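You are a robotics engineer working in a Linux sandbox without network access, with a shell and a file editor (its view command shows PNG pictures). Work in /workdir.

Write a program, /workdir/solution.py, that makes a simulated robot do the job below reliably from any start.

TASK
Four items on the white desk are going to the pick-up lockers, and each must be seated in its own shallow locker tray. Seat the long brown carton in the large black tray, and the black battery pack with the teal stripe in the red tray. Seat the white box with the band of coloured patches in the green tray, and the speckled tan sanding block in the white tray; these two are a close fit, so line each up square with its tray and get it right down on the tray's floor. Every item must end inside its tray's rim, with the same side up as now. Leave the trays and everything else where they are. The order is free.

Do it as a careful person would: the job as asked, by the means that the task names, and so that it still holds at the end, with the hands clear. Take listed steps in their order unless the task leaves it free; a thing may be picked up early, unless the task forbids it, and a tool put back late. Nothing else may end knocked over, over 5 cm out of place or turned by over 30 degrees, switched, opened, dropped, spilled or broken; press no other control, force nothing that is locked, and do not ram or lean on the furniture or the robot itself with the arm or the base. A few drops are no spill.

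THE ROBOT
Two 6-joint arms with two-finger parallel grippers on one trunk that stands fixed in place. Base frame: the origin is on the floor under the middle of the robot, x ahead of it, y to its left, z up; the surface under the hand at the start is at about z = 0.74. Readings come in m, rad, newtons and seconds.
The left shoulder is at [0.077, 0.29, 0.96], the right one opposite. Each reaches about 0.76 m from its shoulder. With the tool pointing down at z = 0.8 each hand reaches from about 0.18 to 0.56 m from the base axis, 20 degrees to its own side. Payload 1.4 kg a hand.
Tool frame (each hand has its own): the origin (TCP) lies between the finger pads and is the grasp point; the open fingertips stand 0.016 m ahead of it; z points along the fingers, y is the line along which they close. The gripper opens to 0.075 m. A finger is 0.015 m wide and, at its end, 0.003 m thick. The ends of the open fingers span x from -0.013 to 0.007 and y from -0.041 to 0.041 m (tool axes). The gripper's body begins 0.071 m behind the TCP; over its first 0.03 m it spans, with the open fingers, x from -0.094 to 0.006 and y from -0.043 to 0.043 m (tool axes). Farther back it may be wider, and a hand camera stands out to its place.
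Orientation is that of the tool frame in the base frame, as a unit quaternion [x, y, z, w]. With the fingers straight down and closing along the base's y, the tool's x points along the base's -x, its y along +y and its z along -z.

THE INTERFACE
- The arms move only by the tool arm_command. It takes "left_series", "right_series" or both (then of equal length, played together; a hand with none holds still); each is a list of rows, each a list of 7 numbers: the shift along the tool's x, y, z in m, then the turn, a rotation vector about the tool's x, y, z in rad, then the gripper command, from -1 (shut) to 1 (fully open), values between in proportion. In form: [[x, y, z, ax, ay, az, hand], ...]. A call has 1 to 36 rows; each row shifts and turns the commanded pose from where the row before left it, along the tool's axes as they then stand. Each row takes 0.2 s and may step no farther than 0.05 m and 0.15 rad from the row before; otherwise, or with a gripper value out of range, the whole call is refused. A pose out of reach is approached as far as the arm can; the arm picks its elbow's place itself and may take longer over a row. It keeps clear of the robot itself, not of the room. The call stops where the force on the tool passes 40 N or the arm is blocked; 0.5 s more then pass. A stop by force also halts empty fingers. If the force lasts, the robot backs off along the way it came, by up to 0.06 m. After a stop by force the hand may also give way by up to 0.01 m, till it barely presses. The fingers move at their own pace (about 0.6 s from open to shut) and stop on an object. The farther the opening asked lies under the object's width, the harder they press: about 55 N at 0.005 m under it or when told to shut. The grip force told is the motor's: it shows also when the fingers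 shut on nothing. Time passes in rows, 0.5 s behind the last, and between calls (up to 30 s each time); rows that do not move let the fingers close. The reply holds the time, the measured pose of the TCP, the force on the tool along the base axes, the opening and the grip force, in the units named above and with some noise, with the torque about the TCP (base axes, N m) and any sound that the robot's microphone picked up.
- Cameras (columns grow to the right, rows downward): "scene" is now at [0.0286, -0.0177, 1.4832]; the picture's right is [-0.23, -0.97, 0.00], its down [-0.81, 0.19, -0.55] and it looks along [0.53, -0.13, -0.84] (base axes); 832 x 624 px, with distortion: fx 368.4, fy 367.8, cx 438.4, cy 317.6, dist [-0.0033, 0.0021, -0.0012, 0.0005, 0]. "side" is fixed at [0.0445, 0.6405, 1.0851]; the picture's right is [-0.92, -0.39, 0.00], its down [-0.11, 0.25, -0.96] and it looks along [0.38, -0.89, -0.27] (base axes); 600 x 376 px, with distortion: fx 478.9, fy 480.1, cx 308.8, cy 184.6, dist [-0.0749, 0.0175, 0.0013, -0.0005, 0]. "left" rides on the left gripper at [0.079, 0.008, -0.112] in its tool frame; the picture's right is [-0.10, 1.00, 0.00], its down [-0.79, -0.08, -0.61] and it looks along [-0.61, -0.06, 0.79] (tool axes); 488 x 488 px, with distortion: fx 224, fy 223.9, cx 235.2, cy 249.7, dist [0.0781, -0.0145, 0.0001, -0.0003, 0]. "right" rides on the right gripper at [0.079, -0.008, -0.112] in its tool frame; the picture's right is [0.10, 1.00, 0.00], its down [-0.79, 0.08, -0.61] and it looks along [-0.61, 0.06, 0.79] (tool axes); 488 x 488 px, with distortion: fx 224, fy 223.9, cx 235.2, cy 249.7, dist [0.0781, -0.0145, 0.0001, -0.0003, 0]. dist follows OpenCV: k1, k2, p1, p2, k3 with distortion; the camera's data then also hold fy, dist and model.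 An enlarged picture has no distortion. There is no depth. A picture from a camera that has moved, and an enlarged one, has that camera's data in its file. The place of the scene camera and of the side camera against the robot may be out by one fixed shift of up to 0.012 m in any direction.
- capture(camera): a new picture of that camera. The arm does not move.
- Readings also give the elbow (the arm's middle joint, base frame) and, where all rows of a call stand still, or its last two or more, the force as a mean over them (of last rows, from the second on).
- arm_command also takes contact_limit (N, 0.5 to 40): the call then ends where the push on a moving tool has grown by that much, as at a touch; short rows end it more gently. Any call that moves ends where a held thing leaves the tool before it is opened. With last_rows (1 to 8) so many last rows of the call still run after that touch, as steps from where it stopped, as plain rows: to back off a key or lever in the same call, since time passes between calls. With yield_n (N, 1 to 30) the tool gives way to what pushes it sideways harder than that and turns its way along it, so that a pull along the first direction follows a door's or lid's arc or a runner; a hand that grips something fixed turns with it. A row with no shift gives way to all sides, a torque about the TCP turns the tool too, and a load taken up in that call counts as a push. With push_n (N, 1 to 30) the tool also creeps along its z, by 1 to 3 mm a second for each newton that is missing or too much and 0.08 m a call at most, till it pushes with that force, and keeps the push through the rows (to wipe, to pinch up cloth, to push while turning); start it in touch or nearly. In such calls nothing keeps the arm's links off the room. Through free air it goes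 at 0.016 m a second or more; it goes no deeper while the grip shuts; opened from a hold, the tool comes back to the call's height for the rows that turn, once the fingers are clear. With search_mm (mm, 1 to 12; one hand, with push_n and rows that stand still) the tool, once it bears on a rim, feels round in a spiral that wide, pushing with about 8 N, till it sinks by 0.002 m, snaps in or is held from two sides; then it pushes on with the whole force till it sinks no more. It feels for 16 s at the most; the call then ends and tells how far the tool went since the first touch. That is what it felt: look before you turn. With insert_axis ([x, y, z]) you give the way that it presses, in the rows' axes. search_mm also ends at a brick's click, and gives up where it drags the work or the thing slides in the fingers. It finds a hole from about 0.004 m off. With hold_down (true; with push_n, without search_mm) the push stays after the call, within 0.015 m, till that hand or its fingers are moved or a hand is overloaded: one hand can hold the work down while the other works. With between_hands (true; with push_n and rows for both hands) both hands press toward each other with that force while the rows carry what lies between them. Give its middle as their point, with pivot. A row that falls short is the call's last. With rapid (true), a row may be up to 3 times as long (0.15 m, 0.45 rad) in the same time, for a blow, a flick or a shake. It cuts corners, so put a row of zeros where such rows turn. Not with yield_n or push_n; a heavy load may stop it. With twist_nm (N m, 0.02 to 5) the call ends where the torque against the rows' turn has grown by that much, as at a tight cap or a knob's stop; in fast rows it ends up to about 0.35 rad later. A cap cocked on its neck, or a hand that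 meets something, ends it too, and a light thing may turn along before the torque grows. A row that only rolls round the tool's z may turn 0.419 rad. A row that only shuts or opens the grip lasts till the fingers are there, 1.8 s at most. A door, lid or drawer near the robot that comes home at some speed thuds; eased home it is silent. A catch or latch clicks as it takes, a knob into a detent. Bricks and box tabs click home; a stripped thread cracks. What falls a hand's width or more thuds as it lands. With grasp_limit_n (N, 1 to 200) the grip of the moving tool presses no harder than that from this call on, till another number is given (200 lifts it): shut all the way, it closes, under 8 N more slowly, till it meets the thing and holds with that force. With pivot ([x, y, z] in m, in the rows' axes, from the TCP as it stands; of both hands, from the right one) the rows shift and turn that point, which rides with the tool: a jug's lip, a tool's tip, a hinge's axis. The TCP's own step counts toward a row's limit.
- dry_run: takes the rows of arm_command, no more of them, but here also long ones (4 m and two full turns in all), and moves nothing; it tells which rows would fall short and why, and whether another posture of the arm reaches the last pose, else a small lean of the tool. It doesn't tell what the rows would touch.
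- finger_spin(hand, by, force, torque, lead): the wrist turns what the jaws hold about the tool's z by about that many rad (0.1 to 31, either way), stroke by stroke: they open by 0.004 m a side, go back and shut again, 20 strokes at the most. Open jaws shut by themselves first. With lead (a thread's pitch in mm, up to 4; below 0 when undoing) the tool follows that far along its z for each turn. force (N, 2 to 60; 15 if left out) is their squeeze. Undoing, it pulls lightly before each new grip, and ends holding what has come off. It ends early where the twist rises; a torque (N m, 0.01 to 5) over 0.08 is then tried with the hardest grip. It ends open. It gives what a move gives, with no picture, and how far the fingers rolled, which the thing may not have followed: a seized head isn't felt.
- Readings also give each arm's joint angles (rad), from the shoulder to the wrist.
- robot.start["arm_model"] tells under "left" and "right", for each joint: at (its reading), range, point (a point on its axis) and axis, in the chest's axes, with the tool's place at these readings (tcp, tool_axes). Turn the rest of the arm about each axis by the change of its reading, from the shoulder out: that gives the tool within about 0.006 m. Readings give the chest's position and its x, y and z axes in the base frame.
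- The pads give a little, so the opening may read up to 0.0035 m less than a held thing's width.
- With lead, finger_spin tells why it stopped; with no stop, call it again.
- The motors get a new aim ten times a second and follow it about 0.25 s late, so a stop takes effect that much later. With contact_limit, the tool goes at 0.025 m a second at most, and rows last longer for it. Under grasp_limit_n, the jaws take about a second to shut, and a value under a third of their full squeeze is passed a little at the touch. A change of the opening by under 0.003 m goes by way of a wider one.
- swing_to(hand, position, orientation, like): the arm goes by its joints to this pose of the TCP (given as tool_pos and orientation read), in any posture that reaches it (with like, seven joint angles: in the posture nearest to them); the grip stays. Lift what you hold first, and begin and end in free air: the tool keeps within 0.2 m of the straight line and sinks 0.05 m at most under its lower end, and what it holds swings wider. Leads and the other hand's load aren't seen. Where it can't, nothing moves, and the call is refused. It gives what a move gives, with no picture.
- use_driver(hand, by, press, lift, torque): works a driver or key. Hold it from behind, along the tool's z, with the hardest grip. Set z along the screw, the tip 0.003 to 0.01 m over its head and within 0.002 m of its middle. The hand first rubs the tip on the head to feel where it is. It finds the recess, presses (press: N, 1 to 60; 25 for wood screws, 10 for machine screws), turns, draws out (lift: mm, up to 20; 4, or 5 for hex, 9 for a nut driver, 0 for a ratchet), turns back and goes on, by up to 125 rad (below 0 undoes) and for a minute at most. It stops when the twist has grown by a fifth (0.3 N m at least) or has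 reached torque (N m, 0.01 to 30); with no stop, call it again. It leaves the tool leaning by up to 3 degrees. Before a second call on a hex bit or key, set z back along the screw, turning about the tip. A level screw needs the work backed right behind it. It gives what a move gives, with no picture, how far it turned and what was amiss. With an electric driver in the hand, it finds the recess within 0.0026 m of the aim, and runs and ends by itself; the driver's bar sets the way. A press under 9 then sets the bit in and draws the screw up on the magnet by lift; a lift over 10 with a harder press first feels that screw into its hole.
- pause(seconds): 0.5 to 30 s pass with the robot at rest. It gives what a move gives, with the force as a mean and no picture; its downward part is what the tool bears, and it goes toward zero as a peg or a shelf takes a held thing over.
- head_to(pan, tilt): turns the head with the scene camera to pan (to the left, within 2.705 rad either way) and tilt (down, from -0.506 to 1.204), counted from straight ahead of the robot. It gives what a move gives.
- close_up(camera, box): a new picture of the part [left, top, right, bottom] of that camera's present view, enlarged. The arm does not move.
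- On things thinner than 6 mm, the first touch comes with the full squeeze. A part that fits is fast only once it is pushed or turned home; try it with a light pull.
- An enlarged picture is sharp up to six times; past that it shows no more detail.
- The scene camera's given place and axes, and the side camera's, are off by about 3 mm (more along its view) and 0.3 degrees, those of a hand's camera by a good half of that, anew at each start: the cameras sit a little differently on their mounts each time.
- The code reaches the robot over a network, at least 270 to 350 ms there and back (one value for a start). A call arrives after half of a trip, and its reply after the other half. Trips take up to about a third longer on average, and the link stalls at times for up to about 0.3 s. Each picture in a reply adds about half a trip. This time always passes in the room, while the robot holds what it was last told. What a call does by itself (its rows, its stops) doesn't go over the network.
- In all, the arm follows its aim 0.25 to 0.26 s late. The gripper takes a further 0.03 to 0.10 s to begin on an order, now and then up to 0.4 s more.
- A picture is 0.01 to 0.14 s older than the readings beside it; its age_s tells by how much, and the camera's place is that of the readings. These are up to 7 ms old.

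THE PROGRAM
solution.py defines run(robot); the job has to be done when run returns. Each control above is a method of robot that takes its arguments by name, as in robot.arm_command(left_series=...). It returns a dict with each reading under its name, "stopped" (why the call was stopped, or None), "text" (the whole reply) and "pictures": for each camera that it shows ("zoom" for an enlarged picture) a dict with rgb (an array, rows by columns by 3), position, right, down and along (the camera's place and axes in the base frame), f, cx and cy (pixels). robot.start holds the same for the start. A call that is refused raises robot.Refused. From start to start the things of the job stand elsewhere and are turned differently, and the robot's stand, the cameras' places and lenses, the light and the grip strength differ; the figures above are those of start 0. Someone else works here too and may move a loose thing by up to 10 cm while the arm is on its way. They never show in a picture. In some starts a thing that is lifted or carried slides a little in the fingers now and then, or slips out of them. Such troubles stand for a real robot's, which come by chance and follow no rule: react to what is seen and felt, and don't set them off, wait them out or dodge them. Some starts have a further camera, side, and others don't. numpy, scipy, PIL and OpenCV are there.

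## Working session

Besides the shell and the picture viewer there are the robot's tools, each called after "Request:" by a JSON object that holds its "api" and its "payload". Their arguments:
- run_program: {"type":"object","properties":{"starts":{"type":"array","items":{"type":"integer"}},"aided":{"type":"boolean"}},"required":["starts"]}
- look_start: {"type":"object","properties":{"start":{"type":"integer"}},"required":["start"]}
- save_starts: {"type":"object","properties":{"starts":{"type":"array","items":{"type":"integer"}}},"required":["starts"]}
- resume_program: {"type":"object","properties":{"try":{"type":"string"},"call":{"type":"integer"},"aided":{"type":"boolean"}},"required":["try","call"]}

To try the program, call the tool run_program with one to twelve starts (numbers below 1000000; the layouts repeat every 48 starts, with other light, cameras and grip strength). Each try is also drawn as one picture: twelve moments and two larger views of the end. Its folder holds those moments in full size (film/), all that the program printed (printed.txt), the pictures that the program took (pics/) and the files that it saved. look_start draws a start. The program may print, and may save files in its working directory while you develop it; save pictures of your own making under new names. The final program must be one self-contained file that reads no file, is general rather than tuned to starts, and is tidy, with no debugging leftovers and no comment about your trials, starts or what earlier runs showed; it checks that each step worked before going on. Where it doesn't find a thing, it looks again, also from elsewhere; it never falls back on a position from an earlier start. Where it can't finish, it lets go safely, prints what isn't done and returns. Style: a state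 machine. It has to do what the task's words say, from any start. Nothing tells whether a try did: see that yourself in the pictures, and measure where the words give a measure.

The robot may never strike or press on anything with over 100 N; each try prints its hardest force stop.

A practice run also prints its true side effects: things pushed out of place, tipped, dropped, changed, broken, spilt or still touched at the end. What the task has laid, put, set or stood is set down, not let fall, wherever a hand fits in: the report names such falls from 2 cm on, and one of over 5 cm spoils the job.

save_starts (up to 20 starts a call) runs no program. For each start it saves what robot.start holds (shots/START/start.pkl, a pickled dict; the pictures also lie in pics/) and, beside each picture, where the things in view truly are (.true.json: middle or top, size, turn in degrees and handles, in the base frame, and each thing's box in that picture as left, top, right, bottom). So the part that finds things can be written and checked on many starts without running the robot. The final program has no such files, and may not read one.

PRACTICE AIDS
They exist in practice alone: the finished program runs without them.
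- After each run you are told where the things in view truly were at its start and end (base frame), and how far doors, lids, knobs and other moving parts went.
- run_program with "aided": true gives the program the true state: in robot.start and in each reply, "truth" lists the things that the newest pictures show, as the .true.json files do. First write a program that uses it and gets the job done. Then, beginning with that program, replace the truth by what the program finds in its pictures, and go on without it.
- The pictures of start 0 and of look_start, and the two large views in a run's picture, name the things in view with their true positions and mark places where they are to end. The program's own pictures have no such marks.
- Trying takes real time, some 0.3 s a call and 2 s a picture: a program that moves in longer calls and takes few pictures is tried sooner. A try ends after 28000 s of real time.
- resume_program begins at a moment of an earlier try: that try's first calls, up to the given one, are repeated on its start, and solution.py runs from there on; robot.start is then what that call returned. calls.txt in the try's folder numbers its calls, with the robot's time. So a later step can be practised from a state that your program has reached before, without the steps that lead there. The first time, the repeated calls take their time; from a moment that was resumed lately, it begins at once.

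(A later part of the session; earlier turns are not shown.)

```bash
cd /workdir && cat src/a_head.py src/e_arm.py
```

```text
"""Seat four items in their locker trays.

The head camera maps the desk.  A hand camera, matched against that map, tells where the hand
and the item in it truly are, and the arm is steered by it.  A state machine moves one item at
a time and ends only when a last survey shows every item seated.
"""
import itertools
from collections import Counter
from dataclasses import dataclass

import cv2
import numpy as np
from scipy.spatial.transform import Rotation

DESK_Z = 0.74
TRAY_WALL = 0.003
TRAY_FLOOR = 0.004
UP = np.array([0.0, 0.0, 1.0])


@dataclass(frozen=True)
class Shape:
    """Length, width and height of a thing, the radii of its upright, upper and lower edges, how far its
    colour tells it from its surroundings (0 to 1), and the heights of lines that run round its sides."""
    size: tuple
    corner: float
    upper: float
    lower: float
    distinct: float
    hollow: bool = False
    lines: tuple = ()

    @property
    def band(self):
        """The height at which the colour of the sides is judged."""
        return np.mean(self.lines) if self.lines else 0.67 * self.size[2]


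SHAPES = {
    "carton": Shape((0.160, 0.058, 0.052), 0.0007, 0.0007, 0.0005, 0.4),
    "battery": Shape((0.080, 0.056, 0.050), 0.006, 0.0055, 0.0055, 0.15, lines=(0.0345, 0.0435)),
    "white box": Shape((0.100, 0.060, 0.045), 0.0012, 0.0012, 0.0012, 0.0),
    "sanding block": Shape((0.110, 0.062, 0.030), 0.0025, 0.0025, 0.0025, 0.2),
    "black tray": Shape((0.200, 0.110, 0.020), 0.008, 0.0014, 0.005, 0.5, True),
    "red tray": Shape((0.120, 0.080, 0.016), 0.008, 0.0014, 0.005, 0.5, True),
    "green tray": Shape((0.120, 0.080, 0.016), 0.008, 0.0014, 0.005, 0.5, True),
    "white tray": Shape((0.120, 0.080, 0.016), 0.008, 0.0007, 0.0035, 0.0, True),
}
TRAY_OF = {"carton": "black tray", "white box": "green tray",
           "sanding block": "white tray", "battery": "red tray"}
CLOSE_FITS = ("white box", "sanding block")
PALE = ("white box", "sanding block", "white tray")    # the lamp's glare can bleach these
SQUEEZE = {"carton": 20, "white box": 28, "sanding block": 40, "battery": 45}    # newtons


# ---------------------------------------------------------------- poses (4 x 4 matrices)

def rot(vector):
    return Rotation.from_rotvec(vector).as_matrix()


def rotvec(matrix):
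    return Rotation.from_matrix(matrix).as_rotvec()


def pose(position=(0, 0, 0), axes=None):
    result = np.eye(4)
    result[:3, 3] = position
    if axes is not None:
        result[:3, :3] = axes
    return result


def turned(roll=0.0, pitch=0.0, yaw=0.0):
    """A turn given in degrees: pitch about y, then roll about x, then yaw about z."""
    return pose(axes=Rotation.from_euler("yxz", (pitch, roll, yaw), degrees=True).as_matrix())


def flat_pose(x, y, yaw, z=DESK_Z):
    return pose((x, y, z), rot(UP * yaw))


def inverse(frame):
    axes = frame[:3, :3].T
    return pose(-axes @ frame[:3, 3], axes)


def apply(frame, points):
    return np.asarray(points) @ frame[:3, :3].T + frame[:3, 3]


def apply_each(frames, points):
    return points @ np.swapaxes(frames[..., :3, :3], -1, -2) + frames[..., None, :3, 3]


def shifted(frame, shift):
    return pose(frame[:3, 3] + shift, frame[:3, :3])


def nudged(frame, step):
    """The frame shifted by step[:3] and turned about its origin by step[3:], in the outer axes."""
    return pose(frame[:3, 3] + step[:3], rot(step[3:]) @ frame[:3, :3])


def offset(frame, origin):
    """The step that nudges origin onto frame."""
    return np.r_[frame[:3, 3] - origin[:3, 3], rotvec(frame[:3, :3] @ origin[:3, :3].T)]


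def gap(frame, other):
    """The distance and the angle between two frames."""
    return np.linalg.norm(offset(frame, other).reshape(2, 3), axis=1)


def between(start, end, shift, turn):
    """Poses from start (left out) to end, in steps no longer than given."""
    count = max(1, int(np.ceil(max(gap(start, end) / (shift, turn)))))
    return [nudged(start, offset(end, start) * k / count) for k in range(1, count + 1)]


def yaw_of(frame):
    return np.arctan2(frame[1, 0], frame[0, 0])


def fold(angle):
    """The angle between two unsigned directions, from -90 to 90 degrees."""
    return (angle + np.pi / 2) % np.pi - np.pi / 2


def spread(shift, turn_degrees):
    """Standard deviations of a pose: three of its place and three of its turn."""
    return np.r_[np.broadcast_to(shift, 3), np.radians(np.broadcast_to(turn_degrees, 3))]


def unit(vectors):
    return vectors / np.maximum(np.linalg.norm(vectors, axis=-1, keepdims=True), 1e-12)


def corners_of(name, frame):
    """A thing's eight corners; those of its underside come first."""
    corners = np.array([(x, y, z) for z in (0, 1) for x in (-0.5, 0.5) for y in (-0.5, 0.5)])
    return apply(frame, corners * SHAPES[name].size)


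def without(things, *names):
    return {name: frame for name, frame in things.items() if name not in names}



# ---------------------------------------------------------------- the arms

class Kinematics:
    """One arm in closed form.  Joint values here are: swing, shoulder pitch from upright, elbow bend,
    wrist pitch, wrist side angle and tool roll."""
    SHOULDER_OUT = 0.02
    UPPER_ARM = 0.264
    FOREARM = np.hypot(0.245, 0.06)
    FOREARM_RISE = np.arctan2(0.06, 0.245)
    WRIST = 0.074
    WRIST_IN_TOOL = np.array([-0.044, 0.0, -0.1664])
    LOW = np.array([-1.6, -1.50, FOREARM_RISE + 0.1, -1.53, -1.5, -2.05])
    HIGH = np.array([1.6, 2.03, 3.0, 1.53, 1.5, 2.05])

    def __init__(self, base):
        self.base = np.asarray(base, float)

    def solve(self, tools):
        """Joint values for tool poses, and by how much each pose lies within the stretched arm's reach."""
        x, z = tools[..., :3, 0], tools[..., :3, 2]
        wrist = tools[..., :3, 3] + tools[..., :3, :3] @ self.WRIST_IN_TOOL - self.base
        swing = np.arctan2(wrist[..., 1], wrist[..., 0])
        outward = np.stack([np.cos(swing), np.sin(swing), 0 * swing], axis=-1)
        sideways = np.cross(UP, outward)
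        pitch = np.arctan2(-z[..., 2], np.sum(z * outward, axis=-1))
        side = np.arcsin(np.clip(np.sum(z * sideways, axis=-1), -1, 1))
        under = -np.sin(pitch)[..., None] * outward - np.cos(pitch)[..., None] * UP
        roll = np.arctan2(np.sum(np.cross(under, x) * z, axis=-1), np.sum(under * x, axis=-1))
        out = np.hypot(wrist[..., 0], wrist[..., 1]) - self.SHOULDER_OUT - self.WRIST * np.cos(pitch)
        up = wrist[..., 2] + self.WRIST * np.sin(pitch)
        cosine = (out ** 2 + up ** 2 - self.UPPER_ARM ** 2 - self.FOREARM ** 2) / (2 * self.UPPER_ARM * self.FOREARM)
        bend = np.arccos(np.clip(cosine, -1, 1))
        shoulder = np.arctan2(out, up) - np.arctan2(self.FOREARM * np.sin(bend),
                                                    self.UPPER_ARM + self.FOREARM * np.cos(bend))
        elbow = bend + self.FOREARM_RISE
        joints = np.stack([swing, shoulder, elbow, pitch - shoulder - elbow + np.pi / 2, side, roll], axis=-1)
        return joints, self.UPPER_ARM + self.FOREARM - np.hypot(out, up)

    def play(self, joints):
        """The angle between the joints and the nearest end of their ranges; the straight elbow doesn't count."""
        return np.minimum(np.delete(joints - self.LOW, 2, axis=-1).min(axis=-1), (self.HIGH - joints).min(axis=-1))

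    def links(self, joints):
        """The places of the elbow and of the wrist's pitch joint."""
        swing, shoulder, elbow = np.moveaxis(joints[..., :3, None], -2, 0)
        outward = np.concatenate([np.cos(swing), np.sin(swing), 0 * swing], axis=-1)
        forearm = shoulder + elbow - self.FOREARM_RISE
        elbow_at = (self.base + outward * (self.SHOULDER_OUT + self.UPPER_ARM * np.sin(shoulder))
                    + UP * self.UPPER_ARM * np.cos(shoulder))
        return elbow_at, elbow_at + self.FOREARM * (outward * np.sin(forearm) + UP * np.cos(forearm))

    def tool(self, joints):
        wrist = rot(UP * joints[0]) @ rot([0, joints[1:4].sum() - np.pi / 2, 0])
        axes = wrist @ rot(UP * joints[4]) @ rot([0, np.pi / 2, 0]) @ rot(UP * joints[5])
        return pose(self.links(joints)[1] + wrist[:, 0] * self.WRIST - axes @ self.WRIST_IN_TOOL, axes)


class Halted(Exception):
    """A move ended early."""


class Arm:
    """Steers one arm by its true pose, which is its reading plus the error last seen by its camera."""
    PARKED = np.array([0.0, -0.9, 2.12, 1.13, 0.0, 0.0])
    FRICTION = np.radians([0.19, 0.68, 0.34, 0.28, 0.2, 0.21])    # how far each moving joint trails its aim
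    MOST_SAG = 0.1
    MOST_FORCE = 22
    MOST_SIDE_LAG = 0.0095    # the swing bears no weight, so only a touch holds the wrist this far from its aim
    FULL_REACH = 0.0035    # reach to spare; as the elbow straightens, the force readings become useless
    EASY_REACH = 0.008
    CLOSE_UP = [44, 0, 444, 340]

    def __init__(self, robot, side):
        self.robot, self.side, self.reply = robot, side, robot.start
        points = np.array(robot.start["arm_model"][side]["point"]) + robot.start["chest position"]
        self.kinematics = Kinematics((*points[0, :2], points[1, 2]))
        self.mount = inverse(self.reading) @ View(robot.start["pictures"][side]).camera
        self.command, self.grip = self.reading, 1.0
        self.error, self.sag = np.zeros(6), np.zeros(6)
        self.last_seen = None    # the reading at which the camera last found the tool's true pose
        self.wariness = 1.0      # how much a plan counts the nearness of furniture
        self.located = self.parked = self.settled = False

    @property
    def reading(self):
        axes = Rotation.from_quat(self.reply[self.side + "_orientation"]).as_matrix()
        return pose(self.reply[self.side + "_tool_pos"], axes)

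    @property
    def tool(self):
        return nudged(self.reading, self.error)

    @property
    def opening(self):
        return self.reply[self.side + "_grip_width"]

    @property
    def bump(self):
        """The force at which a move near a thing ends.  A stretched arm's friction alone reads as much more."""
        return 20 if self.kinematics.solve(self.reading)[1] > 0.08 else 31

    def as_read(self, tools):
        """What the readings would be with the tool truly at these poses."""
        readings = np.array(tools)
        readings[..., :3, 3] -= self.error[:3]
        readings[..., :3, :3] = rot(-self.error[3:]) @ readings[..., :3, :3]
        return readings

    def solve(self, tools):
        """Joint values that bring the tool truly to these poses, and the reach to spare."""
        return self.kinematics.solve(self.as_read(tools))

    def drawn_in(self, tools, spare=EASY_REACH):
        """The poses, moved toward the shoulder where they leave less reach to spare than given."""
        tools = np.array(tools)
        for _ in range(4):
            excess = np.maximum(spare - self.solve(tools)[1], 0)
            tools[..., :3, 3] += unit((self.kinematics.base - tools[..., :3, 3]) * (1, 1, 0)) * excess[..., None]
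        return tools

    def joint_path(self, *stations):
        """Poses on straight lines through the given joint values."""
        return [nudged(self.kinematics.tool(joints), self.error) for start, end in zip(stations, stations[1:])
                for joints in np.linspace(start, end, 2 + int(np.abs(end - start).max() / 0.08))[1:]]

    def send(self, commands, **options):
        stations = [self.command]
        for command in commands:
            stations += between(stations[-1], command, 0.045, 0.14)
        self.settled = False
        for first in range(0, len(stations) - 1, 36):
            batch = stations[first:first + 37]
            rows = [[*offset(inverse(start) @ end, pose()).tolist(), self.grip] for start, end in zip(batch, batch[1:])]
            self.reply = self.robot.arm_command(**{self.side + "_series": rows}, **options)
            self.command = batch[-1]
            fell_short = any("out of reach" in key for key in self.reply)
            if self.reply["stopped"] or (fell_short and gap(self.command, self.reading)[0] > 0.05):
                self.command = self.reading
                raise Halted(self.reply["stopped"] or "out of reach")

    def follow(self, path, **options):
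        """Moves along true poses.  Each soft joint is aimed ahead by its sag and by its friction,
        and turns slowly under a load, so that the tool doesn't dip."""
        self.settle()
        here = self.kinematics.solve(self.reading)[0]
        lag = self.kinematics.solve(self.command)[0] - here
        self.sag = self.sag.clip(lag - self.FRICTION, lag + self.FRICTION).clip(-self.MOST_SAG, self.MOST_SAG)
        lead, commands, pace = lag - self.sag, [], 0.03 if self.grip < 0 else 0.09
        for station in self.solve(path)[0]:
            lead = np.clip(lead + self.FRICTION * (station - here) / 0.003, -self.FRICTION, self.FRICTION)
            steps = np.linspace(here, station, 2 + int(np.abs(station - here)[1:4].max() / pace))[1:]
            commands += [self.kinematics.tool(np.clip(joints + self.sag + lead, Kinematics.LOW, Kinematics.HIGH))
                         for joints in steps]
            here = station
        self.parked = False
        self.send(commands, **options)
        self.settle()
        if self.presses():
            self.relax()
            raise Halted("the arm presses on something")

    def presses(self):
        wrist, aim = ((apply(frame, Kinematics.WRIST_IN_TOOL) - self.kinematics.base) * (1, 1, 0)
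                      for frame in (self.reading, self.command))
        return (np.linalg.norm(np.cross(unit(wrist), aim)) > self.MOST_SIDE_LAG
                or np.linalg.norm(self.reply[self.side + "_wrist_force"]) > self.MOST_FORCE)

    def move_to(self, tool, step=0.015, **options):
        self.settle()
        self.follow(between(self.tool, self.drawn_in(tool, self.FULL_REACH), step, 4 * step), **options)

    def rise(self, height):
        self.settle()
        self.steer(self.drawn_in(shifted(self.tool, UP * height)), 0.008, 0.01, 2)

    def relax(self):
        """Aims the motors at where the tool is, so that it neither presses nor bears its load."""
        self.settle()
        self.send([self.reading])
        self.sag = np.zeros(6)

    def settle(self):
        """Waits until the arm stands still."""
        for _ in range(8):
            if self.settled:
                return
            before = self.reading
            self.reply = self.robot.pause(seconds=0.5)
            self.settled = np.all(gap(before, self.reading) < (0.0005, 0.004))

    def steer(self, tool, tolerance, step=0.006, rounds=3, **options):
        """Moves to a pose, and corrects by the readings until it is within the tolerance."""
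        tool = self.drawn_in(tool, self.FULL_REACH)
        for _ in range(rounds):
            self.settle()
            if np.all(gap(tool, self.tool) < (tolerance, 8 * tolerance)):
                return
            self.move_to(tool, step, **options)
            if "contact_limit" in options and self.tool[2, 3] > tool[2, 3] + 0.021:
                self.relax()
                raise Halted("the hand rests on something")

    def set_opening(self, opening, **options):
        self.grip = float(np.clip(2 * opening / FULL_OPENING - 1, -1, 1))
        self.send([self.command], **options)
        self.settle()

    def open_to(self, opening):
        """Opens the fingers.  If something stops them from outside, they give way again so as not to lift it."""
        self.set_opening(opening)
        if self.opening < opening - 0.002:
            self.set_opening(self.opening - 0.0035)

    def park(self):
        """Folds the arm straight back toward its shoulder, then swings it out of the head camera's view."""
        if not self.parked:
            self.settle()
            joints = self.solve(self.tool)[0]
            self.follow(self.joint_path(joints, np.r_[joints[0], self.PARKED[1:]], self.PARKED))
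            self.parked = True
            self.settle()
            if gap(self.command, self.reading)[0] > 0.008:
                self.command = self.reading

    def picture(self):
        """A view from the hand's camera, placed by the true pose of the tool."""
        self.settle()
        self.reply = {**self.reply, **self.robot.close_up(camera=self.side, box=self.CLOSE_UP)}
        view = View(self.reply["pictures"]["zoom"], self.mount)
        view.camera = self.tool @ self.mount
        hide_palm(view)
        return view
```

```bash
cd /workdir && cat src/g_plan.py src/f_desk.py
```

```text
# ---------------------------------------------------------------- choosing grasps and paths

STRAIGHT_DOWN = pose(axes=np.diag([-1.0, 1.0, -1.0]))
END_FOR_END = turned(yaw=180)
HOVER = 0.075
FOREARM_RADII = (0.04, 0.044, 0.048, 0.053, 0.06, 0.064, 0.069, 0.076, 0.076)    # from the wrist to the elbow
STAND = Obstacle(pose((-0.1, 0, 0)), (0.516, 2.0, 0.855))    # the robot's own table, which it keeps clear of


def grasps_of(name):
    """Poses of the tool in an item's frame, and how poor each is.  The fingers close across the item,
    lean along it, and keep their tips above the rim of the tray that it will stand in."""
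    length, _, height = SHAPES[name].size
    tips = finger_outline(0.0, 1)[0]
    levels = np.unique(np.minimum((0.019, 0.025), height - 0.014))
    poses, costs = [], []
    for lean, along in itertools.product(range(-20, 61, 5), np.linspace(-0.38, 0.38, 9) * length):
        axes = turned(pitch=-lean) @ STRAIGHT_DOWN
        lever = along + 0.006 * np.sin(np.radians(lean))
        for level in levels:
            poses.append(shifted(axes, (along, 0, level - apply(axes, tips)[:, 2].min())))
            costs.append((lean / (35 if lean > 0 else 12)) ** 2 + (lever / 0.02) ** 2 + 100 * (level - levels[0]))
    return np.array(poses), np.array(costs)


def seats_of(name):
    """Poses of an item in its tray's frame from which it comes to lie on the floor, and how poor each is."""
    poses, costs = [], []
    rolls, yaws = (range(-14, 15, 7), [0]) if name in CLOSE_FITS else (range(-21, 22, 7), range(-8, 9, 4))
    for roll, pitch, yaw, shift in itertools.product(rolls, (-8, 0, 8), yaws, (-9, 0, 9)):
        local = shifted(turned(roll, pitch, yaw), (shift / 1000, 0, 0))
        local = shifted(local, UP * (TRAY_FLOOR - corners_of(name, local)[:, 2].min()))
        cost = (roll / 6) ** 2 + (pitch / 5) ** 2 + (yaw / 4) ** 2 + (shift / 8) ** 2
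        if cost == 0 or room_in_tray(name, local) > 0.0034:
            poses += [local, local @ END_FOR_END]
            costs += [cost, cost]
    return np.array(poses), np.array(costs)


def picks_of(name):
    """For each grasp, poses of the open fingers round the item, and how poor each is.  For the sake of reach
    they may be out of square with it, as long as both will meet its sides; closing them squares it."""
    length, width, height = SHAPES[name].size
    grasps = GRASPS[name][0][:, None]
    rolls, yaws = np.array(list(itertools.product(range(-28, 29, 7), range(-35, 36, 7)))).T
    poses = np.array([turned(roll, 0, yaw) for roll, yaw in zip(rolls, yaws)]) @ grasps
    poses[..., :3, 3] = grasps[..., :3, 3]
    rooms, overlaps = [], []
    for side in (-1, 1):
        finger = apply_each(poses, finger_outline(FULL_OPENING, side).reshape(-1, 3))
        pad = apply_each(poses, finger_outline(width, side)[:3].reshape(-1, 3))
        rooms.append(obstacle(name, pose()).distance(finger).min(axis=-1))
        overlaps.append(np.minimum(length / 2 - np.abs(pad[..., 0]), height - pad[..., 2]).max(axis=-1))
    poses[..., :3, 3] += poses[..., :3, 1] * (rooms[0] - rooms[1])[..., None] / 2
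    usable = (sum(rooms) > 0.004) & (np.minimum(*overlaps) > 0.005)
    costs = np.where(usable, (rolls / 5.5) ** 2 + (yaws / 8) ** 2, np.inf)
    return np.concatenate([poses, END_FOR_END @ poses], axis=1), np.tile(costs, 2)


GRASPS = {name: grasps_of(name) for name in TRAY_OF}
PICKS = {name: picks_of(name) for name in TRAY_OF}
SEATS = {name: seats_of(name) for name in TRAY_OF}


def clearances(arm, tools, opening, obstacles):
    """For each tool pose, the arm's distance from each obstacle (last axis), and from the desk or the stand."""
    spheres = hand_spheres(opening)
    elbow, wrist = arm.kinematics.links(arm.solve(tools)[0])
    forearm = np.linspace(wrist + arm.error[:3], elbow, len(FOREARM_RADII), axis=-2)
    points = np.concatenate([apply_each(tools, spheres[:, :3]), forearm], axis=-2)
    radii = np.r_[spheres[:, 3], FOREARM_RADII]
    distances = [(thing.distance(points) - radii).min(axis=-1) for thing in obstacles.values()]
    to_stand = STAND.distance(apply_each(arm.as_read(tools), spheres[-1:, :3]))[..., 0] - spheres[-1, 3]
    return np.stack(distances, axis=-1), np.minimum((points[..., 2] - radii).min(axis=-1) - DESK_Z, to_stand)


def best_options(arm, tools, costs, opening, obstacles, close_by=(), tried=8):
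    """tools holds several poses (second axis) for each case (first axis).  Gives for each case the least
    cost, counting reach and clearance, and which pose has it.  close_by names obstacles that may be near."""
    joints, spare = arm.solve(tools)
    raised = tools.copy()
    raised[..., 2, 3] += HOVER
    play = np.minimum(arm.kinematics.play(joints), arm.kinematics.play(arm.solve(raised)[0]) + 0.05)
    costs = costs + 0.04 / np.maximum(spare, 1e-4) + 0.1 / np.maximum(play, 1e-3)
    costs[(spare < 0.003) | (play < 0.05)] = np.inf
    cases, options = np.broadcast_arrays(np.arange(len(costs))[:, None], np.argsort(costs, axis=1)[:, :tried])
    costs = costs[cases, options]
    possible = np.isfinite(costs)
    if possible.any():
        apart, above = clearances(arm, tools[cases[possible], options[possible]], opening, obstacles)
        wanted = np.array([0.0035 if name in close_by else 0.012 for name in obstacles])
        weights = np.array([arm.wariness if name in Desk.FURNITURE else 1.0 for name in obstacles])
        crowding = (wanted / np.maximum(apart, 1e-4)) ** 2 @ weights + (0.005 / np.maximum(above, 1e-4)) ** 2
        costs[possible] += np.where(np.all(apart > wanted / 3, axis=1) & (above > 0.003), crowding, np.inf)
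    best = costs.argmin(axis=1)
    return costs[cases[:, 0], best], options[cases[:, 0], best]


def keeps_off(distances, obstacles, margin):
    """Whether a way keeps a margin from all obstacles (second axis).  Where it begins or ends
    closer to the furniture, it is enough that it gets no closer than that."""
    ends = np.where([name in Desk.FURNITURE for name in obstacles], distances[[0, -1]].min(axis=0) - 0.001, margin)
    return np.all(distances > np.clip(ends, 0.0, margin))


def path_is_free(arm, tools, opening, obstacles, margin):
    tools = np.array(tools)
    joints, spare = arm.solve(tools)
    jump = np.abs(np.diff(joints, axis=0)).max(initial=0)
    if spare.min() < 0.001 or arm.kinematics.play(joints).min() < 0 or jump > 0.7:
        return False
    apart, above = clearances(arm, tools, opening, obstacles)
    return keeps_off(apart, obstacles, margin) and above.min() > 0.002


def release_opening(name):
    """Wide enough to free the item, yet too narrow for the fingertips to catch the tray from within."""
    return min(SHAPES[name].size[1] + 0.009, SHAPES[TRAY_OF[name]].size[1] - 2 * TRAY_WALL - 0.0075)


def with_clear_underside(name, frame, height):
    return shifted(frame, UP * max(0.0, DESK_Z + height - corners_of(name, frame)[:, 2].min()))


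@dataclass
class Move:
    """One carry of an item.  hold and pick are tool poses in the item's frame: once it is gripped, and
    before the fingers close.  spot is where it is set down on the desk, or None for its tray."""
    name: str
    arm: Arm
    pick: np.ndarray
    hold: np.ndarray
    spot: np.ndarray
    cost: float


class Planner:
    RELAY_COST = 6.0
    CARRY_HEIGHTS = (0.028, 0.033, 0.037, 0.051, 0.062, 0.069, 0.075, 0.09)
    DETOURS = (0.0, 0.04, -0.04, 0.08, -0.08, 0.13, -0.13)

    def __init__(self, desk, name):
        self.desk, self.name = desk, name
        self.holds, self.hold_costs = GRASPS[name]

    def picks(self, arm):
        """For each hold, the cost of picking the item up with it and the tool's pose in the item's frame."""
        (options, costs), item = PICKS[self.name], self.desk.things[self.name]
        obstacles = self.desk.obstacles(*self.desk.trays_under(self.name, item))
        costs, chosen = best_options(arm, item @ options, costs, FULL_OPENING, obstacles, [self.name])
        costs, tools, approachable = costs + self.hold_costs, options[np.arange(len(options)), chosen], 0
        for k in np.argsort(costs)[:np.isfinite(costs).sum()]:
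            if self.approach(arm, item @ tools[k]) is None:
                costs[k] = np.inf
            elif (approachable := approachable + 1) == 20:
                break
        return costs, tools

    def seatings(self, arm, holds, flip=slice(None), tried=8):
        """For each hold, the cost of seating the item with it and the item's pose in the tray."""
        seats, costs = (part[flip] for part in SEATS[self.name])
        tray = TRAY_OF[self.name]
        items = self.desk.things[tray] @ seats
        costs, chosen = best_options(arm, items @ holds[:, None], costs, release_opening(self.name),
                                     self.desk.obstacles(self.name, tray), tried=tried)
        return costs, items[chosen]

    def free_spots(self):
        xs, ys = (np.arange(0.08, side - 0.06, 0.03) for side in Desk.WORK_AREA)
        spots = np.array([flat_pose(*(self.desk.corner + (x, -y)), yaw)
                          for x, y, yaw in itertools.product(xs, ys, np.radians(np.arange(0, 180, 15)))])
        points = apply_each(spots, underside(self.name) + UP * TRAY_FLOOR)
        free = self.desk.inset(points).min(axis=1) > 0.015
        for thing in self.desk.obstacles(self.name).values():
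            free &= Obstacle(thing.frame, thing.size).distance(points).min(axis=1) > 0.018
        return spots[free]

    def at_spots(self, arm, spots, costs):
        """For each spot, the least cost of holding the item there, with the hold and the item's pose."""
        few = np.argsort(costs)[:30]
        items = np.repeat(np.stack([spots, spots @ END_FOR_END], axis=1), len(few), axis=1)
        few = np.tile(few, 2)
        totals, chosen = best_options(arm, items @ self.holds[few], costs[few], FULL_OPENING,
                                      self.desk.obstacles(self.name), tried=4)
        return totals, few[chosen], items[np.arange(len(spots)), chosen]

    def approach(self, arm, tool):
        """A free path from the parked arm to above a tool pose, or None."""
        hover = arm.drawn_in(shifted(tool, UP * HOVER))
        joints = arm.solve(hover)[0]
        path = arm.joint_path(Arm.PARKED, np.r_[joints[0], Arm.PARKED[1:]], joints)
        return path if path_is_free(arm, path, FULL_OPENING, self.desk.obstacles(), 0.01) else None

    def carry(self, arm, hold, start, goal):
        """The lowest free path of the tool that takes the item from above start to above goal, or None.
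        It goes round a tall thing rather than over it."""
        obstacles, sole = self.desk.obstacles(self.name), underside(self.name)
        turn = (yaw_of(goal) - yaw_of(start) + np.pi) % (2 * np.pi) - np.pi
        aside = unit(np.cross(UP, (goal - start)[:3, 3]))
        inset = min(0.03, *self.desk.inset(np.array([start, goal])[:, :3, 3]) - 0.001)
        angles = [angle for angle in (turn, turn - np.copysign(2 * np.pi, turn)) if abs(angle) < 4.2]
        for height, detour, angle in itertools.product(self.CARRY_HEIGHTS, self.DETOURS, angles):
            first, last = (with_clear_underside(self.name, frame, height) for frame in (start, goal))
            middle = pose((first + last)[:3, 3] / 2 + aside * detour, rot(UP * angle / 2) @ first[:3, :3])
            items = np.array([first] + between(first, middle, 0.018, 0.08) + between(middle, last, 0.018, 0.08))
            tools = arm.drawn_in(items @ hold)
            points = apply_each(tools @ inverse(hold), sole)
            apart = np.stack([thing.distance(points).min(axis=1) for thing in obstacles.values()], axis=1)
            if (keeps_off(apart, obstacles, 0.016) and self.desk.inset(items[:, :3, 3]).min() > inset
                    and path_is_free(arm, tools, SHAPES[self.name].size[1], obstacles, 0.006)):
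                return list(tools)
        return None

    def direct_moves(self, arm, picks, seatings):
        costs = picks[0] + seatings[0]
        return [(Move(self.name, arm, picks[1][k], self.holds[k], None, costs[k]), seatings[1][k])
                for k in np.argsort(costs)[:25]]

    def relay_moves(self, picks, seatings):
        """Moves to a free spot from which either arm can then seat the item."""
        spots = self.free_spots()
        if not len(spots):
            return []
        onward = np.min([self.at_spots(arm, spots, self.hold_costs + costs)[0]
                         for arm, (costs, _) in seatings.items()], axis=0)
        onward += self.RELAY_COST + 8 * np.linalg.norm(spots[:, :3, 3] - self.desk.things[self.name][:3, 3], axis=1)
        moves = []
        for arm, (pick_costs, tools) in picks.items():
            costs, holds, items = self.at_spots(arm, spots, pick_costs)
            costs = costs + onward
            moves += [(Move(self.name, arm, tools[holds[k]], self.holds[holds[k]], items[k], costs[k]), items[k])
                      for k in np.argsort(costs)[:25]]
        return moves

    def best_move(self, pickers, arms, relay=True):
        """The best move with free paths by which one of the pickers brings the item on, or None."""
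        picks = {arm: self.picks(arm) for arm in pickers}
        seatings = {arm: self.seatings(arm, self.holds) for arm in arms}
        best = self.first_free([move for arm in pickers for move in self.direct_moves(arm, picks[arm], seatings[arm])])
        if best is None or (relay and best.cost > self.RELAY_COST + 3):
            other = self.first_free(self.relay_moves(picks, seatings))
            if other is not None and (best is None or other.cost < best.cost):
                best = other
        return best

    def first_free(self, moves):
        for move, goal in sorted(moves, key=lambda entry: entry[0].cost):
            tool = self.desk.things[self.name] @ move.pick
            if (np.isfinite(move.cost) and self.approach(move.arm, tool)
                    and self.carry(move.arm, move.hold, tool @ inverse(move.hold), goal)):
                return move
        return None


# ---------------------------------------------------------------- the map of the desk

@dataclass
class Obstacle:
    """A box about the middle of its underside; a hollow one has only the walls of a tray."""
    frame: np.ndarray
    size: tuple
    hollow: bool = False

    def distance(self, points):
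        half = np.array(self.size) / 2
        beyond = np.abs(apply(inverse(self.frame), points) - UP * half[2]) - half
        across = np.linalg.norm(np.maximum(beyond[..., :2], 0), axis=-1) + np.minimum(beyond[..., :2].max(axis=-1), 0)
        if self.hollow:
            across = np.maximum(across, -across - TRAY_WALL)
        return (np.hypot(np.maximum(across, 0), np.maximum(beyond[..., 2], 0))
                + np.minimum(np.maximum(across, beyond[..., 2]), 0))


def obstacle(name, frame):
    return Obstacle(frame, SHAPES[name].size, SHAPES[name].hollow)


def underside(name):
    """Points spread over an item's underside."""
    length, width, _ = SHAPES[name].size
    along = np.linspace(-length / 2, length / 2, 2 + int(length / 0.015))
    return np.array(list(itertools.product(along, np.linspace(-width / 2, width / 2, 5), [0.0])))


def room_in_tray(name, local, tray=None):
    """How far an item's underside, posed in the frame of a tray (its own by default), stays inside the rim."""
    inner = np.array(SHAPES[tray or TRAY_OF[name]].size[:2]) / 2 - TRAY_WALL
    return np.min(inner - np.abs(corners_of(name, local)[:4, :2]))


@dataclass
class Sighting:
    """What a hand picture tells: the tool's true pose, the things' poses, and how well each thing fits."""
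    tool: np.ndarray
    things: dict
    fits: dict

    @property
    def quality(self):
        fits = self.fits.values()
        return sum(fit.edges * fit.count for fit in fits) / (5 + sum(fit.count for fit in fits))

    @property
    def support(self):
        """How many more edge pieces are found than chance would give."""
        return sum((fit.edges - 0.25) * fit.count for fit in self.fits.values())


class Desk:
    """Where the desk and the things on it are, as the cameras last showed."""
    WORK_AREA = np.array([0.49, 0.5])
    # Furniture round the work area, from the desk's near left corner: ranges of x and y, and height.
    FURNITURE = {"tent": ((0.068, 0.8), (-1.1, -0.505), 1.0), "spools": ((0.5, 0.8), (-0.505, 0.0), 0.4),
                 "left rack foot": ((0.435, 0.8), (-0.075, -0.055), 0.015),
                 "right rack foot": ((0.435, 0.8), (-0.505, -0.485), 0.015),
                 "side table": ((0.0, 0.8), (0.09, 0.8), 0.15), "lamp": ((0.1, 0.8), (0.23, 0.8), 0.6)}
    SEARCH_ORDER = ("green tray", "red tray", "black tray", "carton", "battery",
                    "sanding block", "white tray", "white box")
    LOOK_ALIKE = {"battery": "black tray", "sanding block": "carton", "white box": "white tray"}
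    LEAST_SCORE = {**dict.fromkeys(SHAPES, 0.42), "black tray": 0.3, "sanding block": 0.39, "white box": 0.48}
    GOOD_SCORE = 0.55

    def __init__(self):
        self.corner = None
        self.things = {}

    def inset(self, points):
        """How far points lie inside the work area."""
        inward = (points[..., :2] - self.corner) * (1, -1)
        return np.minimum(inward, self.WORK_AREA - inward).min(axis=-1)

    def obstacles(self, *leave_out):
        result = {name: obstacle(name, frame) for name, frame in without(self.things, *leave_out).items()}
        for name, (xs, ys, height) in self.FURNITURE.items():
            middle = self.corner + (np.mean(xs), np.mean(ys))
            result[name] = Obstacle(flat_pose(*middle, 0.0), (np.ptp(xs), np.ptp(ys), height))
        return result

    def overlaps(self, name, frame, other, depth=0.012):
        """Whether a thing at this pose would reach that far into another's footprint."""
        footprint = Obstacle(flat_pose(*self.things[other][:2, 3], yaw_of(self.things[other]), 0.0),
                             (*SHAPES[other].size[:2], 2.0))
        return footprint.distance(apply(frame, underside(name))).min() < -depth

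    def trays_under(self, name, frame):
        return [other for other in self.things
                if name in TRAY_OF and SHAPES[other].hollow and self.overlaps(name, frame, other, 0.002)]

    def freedom(self, name, shift, turn_degrees):
        """The spread of a thing's pose.  Only an item on or in a tray may stand higher or askew."""
        if self.trays_under(name, self.things[name]):
            return spread(shift, turn_degrees)
        return level_spread(shift, turn_degrees)

    def is_seated(self, name):
        if name not in self.things or TRAY_OF[name] not in self.things:
            return False
        local = inverse(self.things[TRAY_OF[name]]) @ self.things[name]
        heights = corners_of(name, local)[:4, 2] - TRAY_FLOOR
        return room_in_tray(name, local) > -0.002 and heights.max() < 0.0065

    def search(self, view, names, strictness=1.0):
        """Finds the named things in a view of the desk; those that it doesn't show leave the map.
        Known trays are checked last, when it is clear which items hide parts of them."""
        finder = OutlineFinder(view, self.inset)
        for name in sorted((name for name in self.SEARCH_ORDER if name in names),
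                           key=lambda name: SHAPES[name].hollow and name in self.things):
            self.search_for(view, finder, name, strictness * self.LEAST_SCORE[name])

    def search_for(self, view, finder, name, least):
        """A thing's known pose is preferred, and of two things that would share a place the surer one stays.
        A known tray that fits poorly stays while an unseen item may be lying on it."""
        known, hollow = self.things.pop(name, None), SHAPES[name].hollow
        alike = {other: match(view, view.camera, other, frame, self.things).certainty
                 for other, frame in self.things.items() if SHAPES[other].hollow == hollow}
        found, still_there = [], 0.0
        if known is not None:
            frame, fit = self.fit_level(view, name, known)
            still_there = fit.certainty
            found.append((1.14 * still_there, still_there, frame))
        if still_there < self.GOOD_SCORE:
            taken = view.hidden.copy()
            for other, frame in self.things.items():
                if other == self.LOOK_ALIKE.get(name) or alike.get(other, 0) > self.GOOD_SCORE:
                    fill_hull(taken, view.project(corners_of(other, frame)))
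            for candidate in finder.candidates(name, 6, taken):
                frame, fit = self.fit_resting(view, name, candidate)
                found.append((fit.certainty * (0.88 if self.trays_under(name, frame) else 1.0), fit.certainty, frame))
        for _, certainty, frame in sorted(found, key=lambda entry: -entry[0]):
            in_the_way = [other for other in alike if self.overlaps(name, frame, other)]
            if certainty > max([least] + [alike[other] for other in in_the_way]):
                self.things = {**without(self.things, *in_the_way), name: frame}
                return
        if hollow and still_there > least / 2 and not set(TRAY_OF) <= set(self.things):
            self.things[name] = known

    def fit_level(self, view, name, frame):
        return settle_on_edges(view, view.carrier, name, frame, level_spread(0.004, 2), self.things)

    def fit_resting(self, view, name, frame):
        """The best pose near one on the desk.  Over a tray, an item stands on its floor or lies on its rim."""
        trays = self.trays_under(name, frame)
        if not trays:
            return self.fit_level(view, name, frame)
        top, rim = pose(UP * SHAPES[name].size[2]), SHAPES[trays[0]].size[2]
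        sight = (view.camera - frame @ top)[:3, 3]
        rise, to_tray = sight / sight[2], inverse(self.things[trays[0]])
        on_floor, fit = self.fit_level(view, name, shifted(frame, rise * TRAY_FLOOR))
        if fit.certainty > self.GOOD_SCORE and room_in_tray(name, to_tray @ on_floor, trays[0]) > -0.004:
            return on_floor, fit
        starts = [shifted(frame @ top @ turned(*tilt) @ inverse(top), rise * 0.6 * rim)
                  for tilt in ((13, 0), (-13, 0), (0, 7), (0, -7))] + [shifted(frame, rise * rim)]
        on_rim = [settle_on_edges(view, view.carrier, name, start, spread((0.005, 0.005, 0.002), 3), self.things)
                  for start in starts]
        on_rim = [found for found in on_rim if room_in_tray(name, to_tray @ found[0], trays[0]) < 0.004]
        return max([(on_floor, fit)] + on_rim, key=lambda found: found[1].certainty)

    def locate_hand(self, view, expected, deviation, held):
        """Finds the hand in the map, first near the expected pose and then farther off; a pose that is farther
        off needs much more support from the picture.  held: the item in the hand, posed in the tool's axes."""
        best = self.sighting(view, expected, deviation, expected, held)
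        wide = spread(0.008, 2.5)
        to_beat = best.support + 3 + 12 * np.mean(1 - deviation / wide)
        for turn in ((0, 0, 0), (0, 4, 0), (0, -4, 0), (4, 0, 0), (-4, 0, 0)):
            if best.quality > 0.48:
                break
            other = self.sighting(view, nudged(expected, spread(0.0, turn)), wide, expected, held)
            if other.support > to_beat:
                best, to_beat = other, other.support + 3
        return best

    def sighting(self, view, tool, deviation, expected, held):
        things = without(self.things, *held)
        for scale in (1.0, 0.4):
            occluders = {name: tool @ frame for name, frame in held.items()}
            tool = seek_carrier(view, tool, deviation * scale, things, occluders)
        hand = Guess(tool, 1.5 * deviation, expected)
        guesses = {name: Guess(frame, self.freedom(name, 0.0015, 0.8)) for name, frame in things.items()}
        fit_edges(view, hand, guesses, occluders)
        things = {name: guess.pose for name, guess in guesses.items()}
        camera, everything = hand.pose @ view.mount, {**things, **occluders}
        fits = {name: match(view, camera, name, frame, everything) for name, frame in things.items()}
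        return Sighting(hand.pose, things, fits)
```

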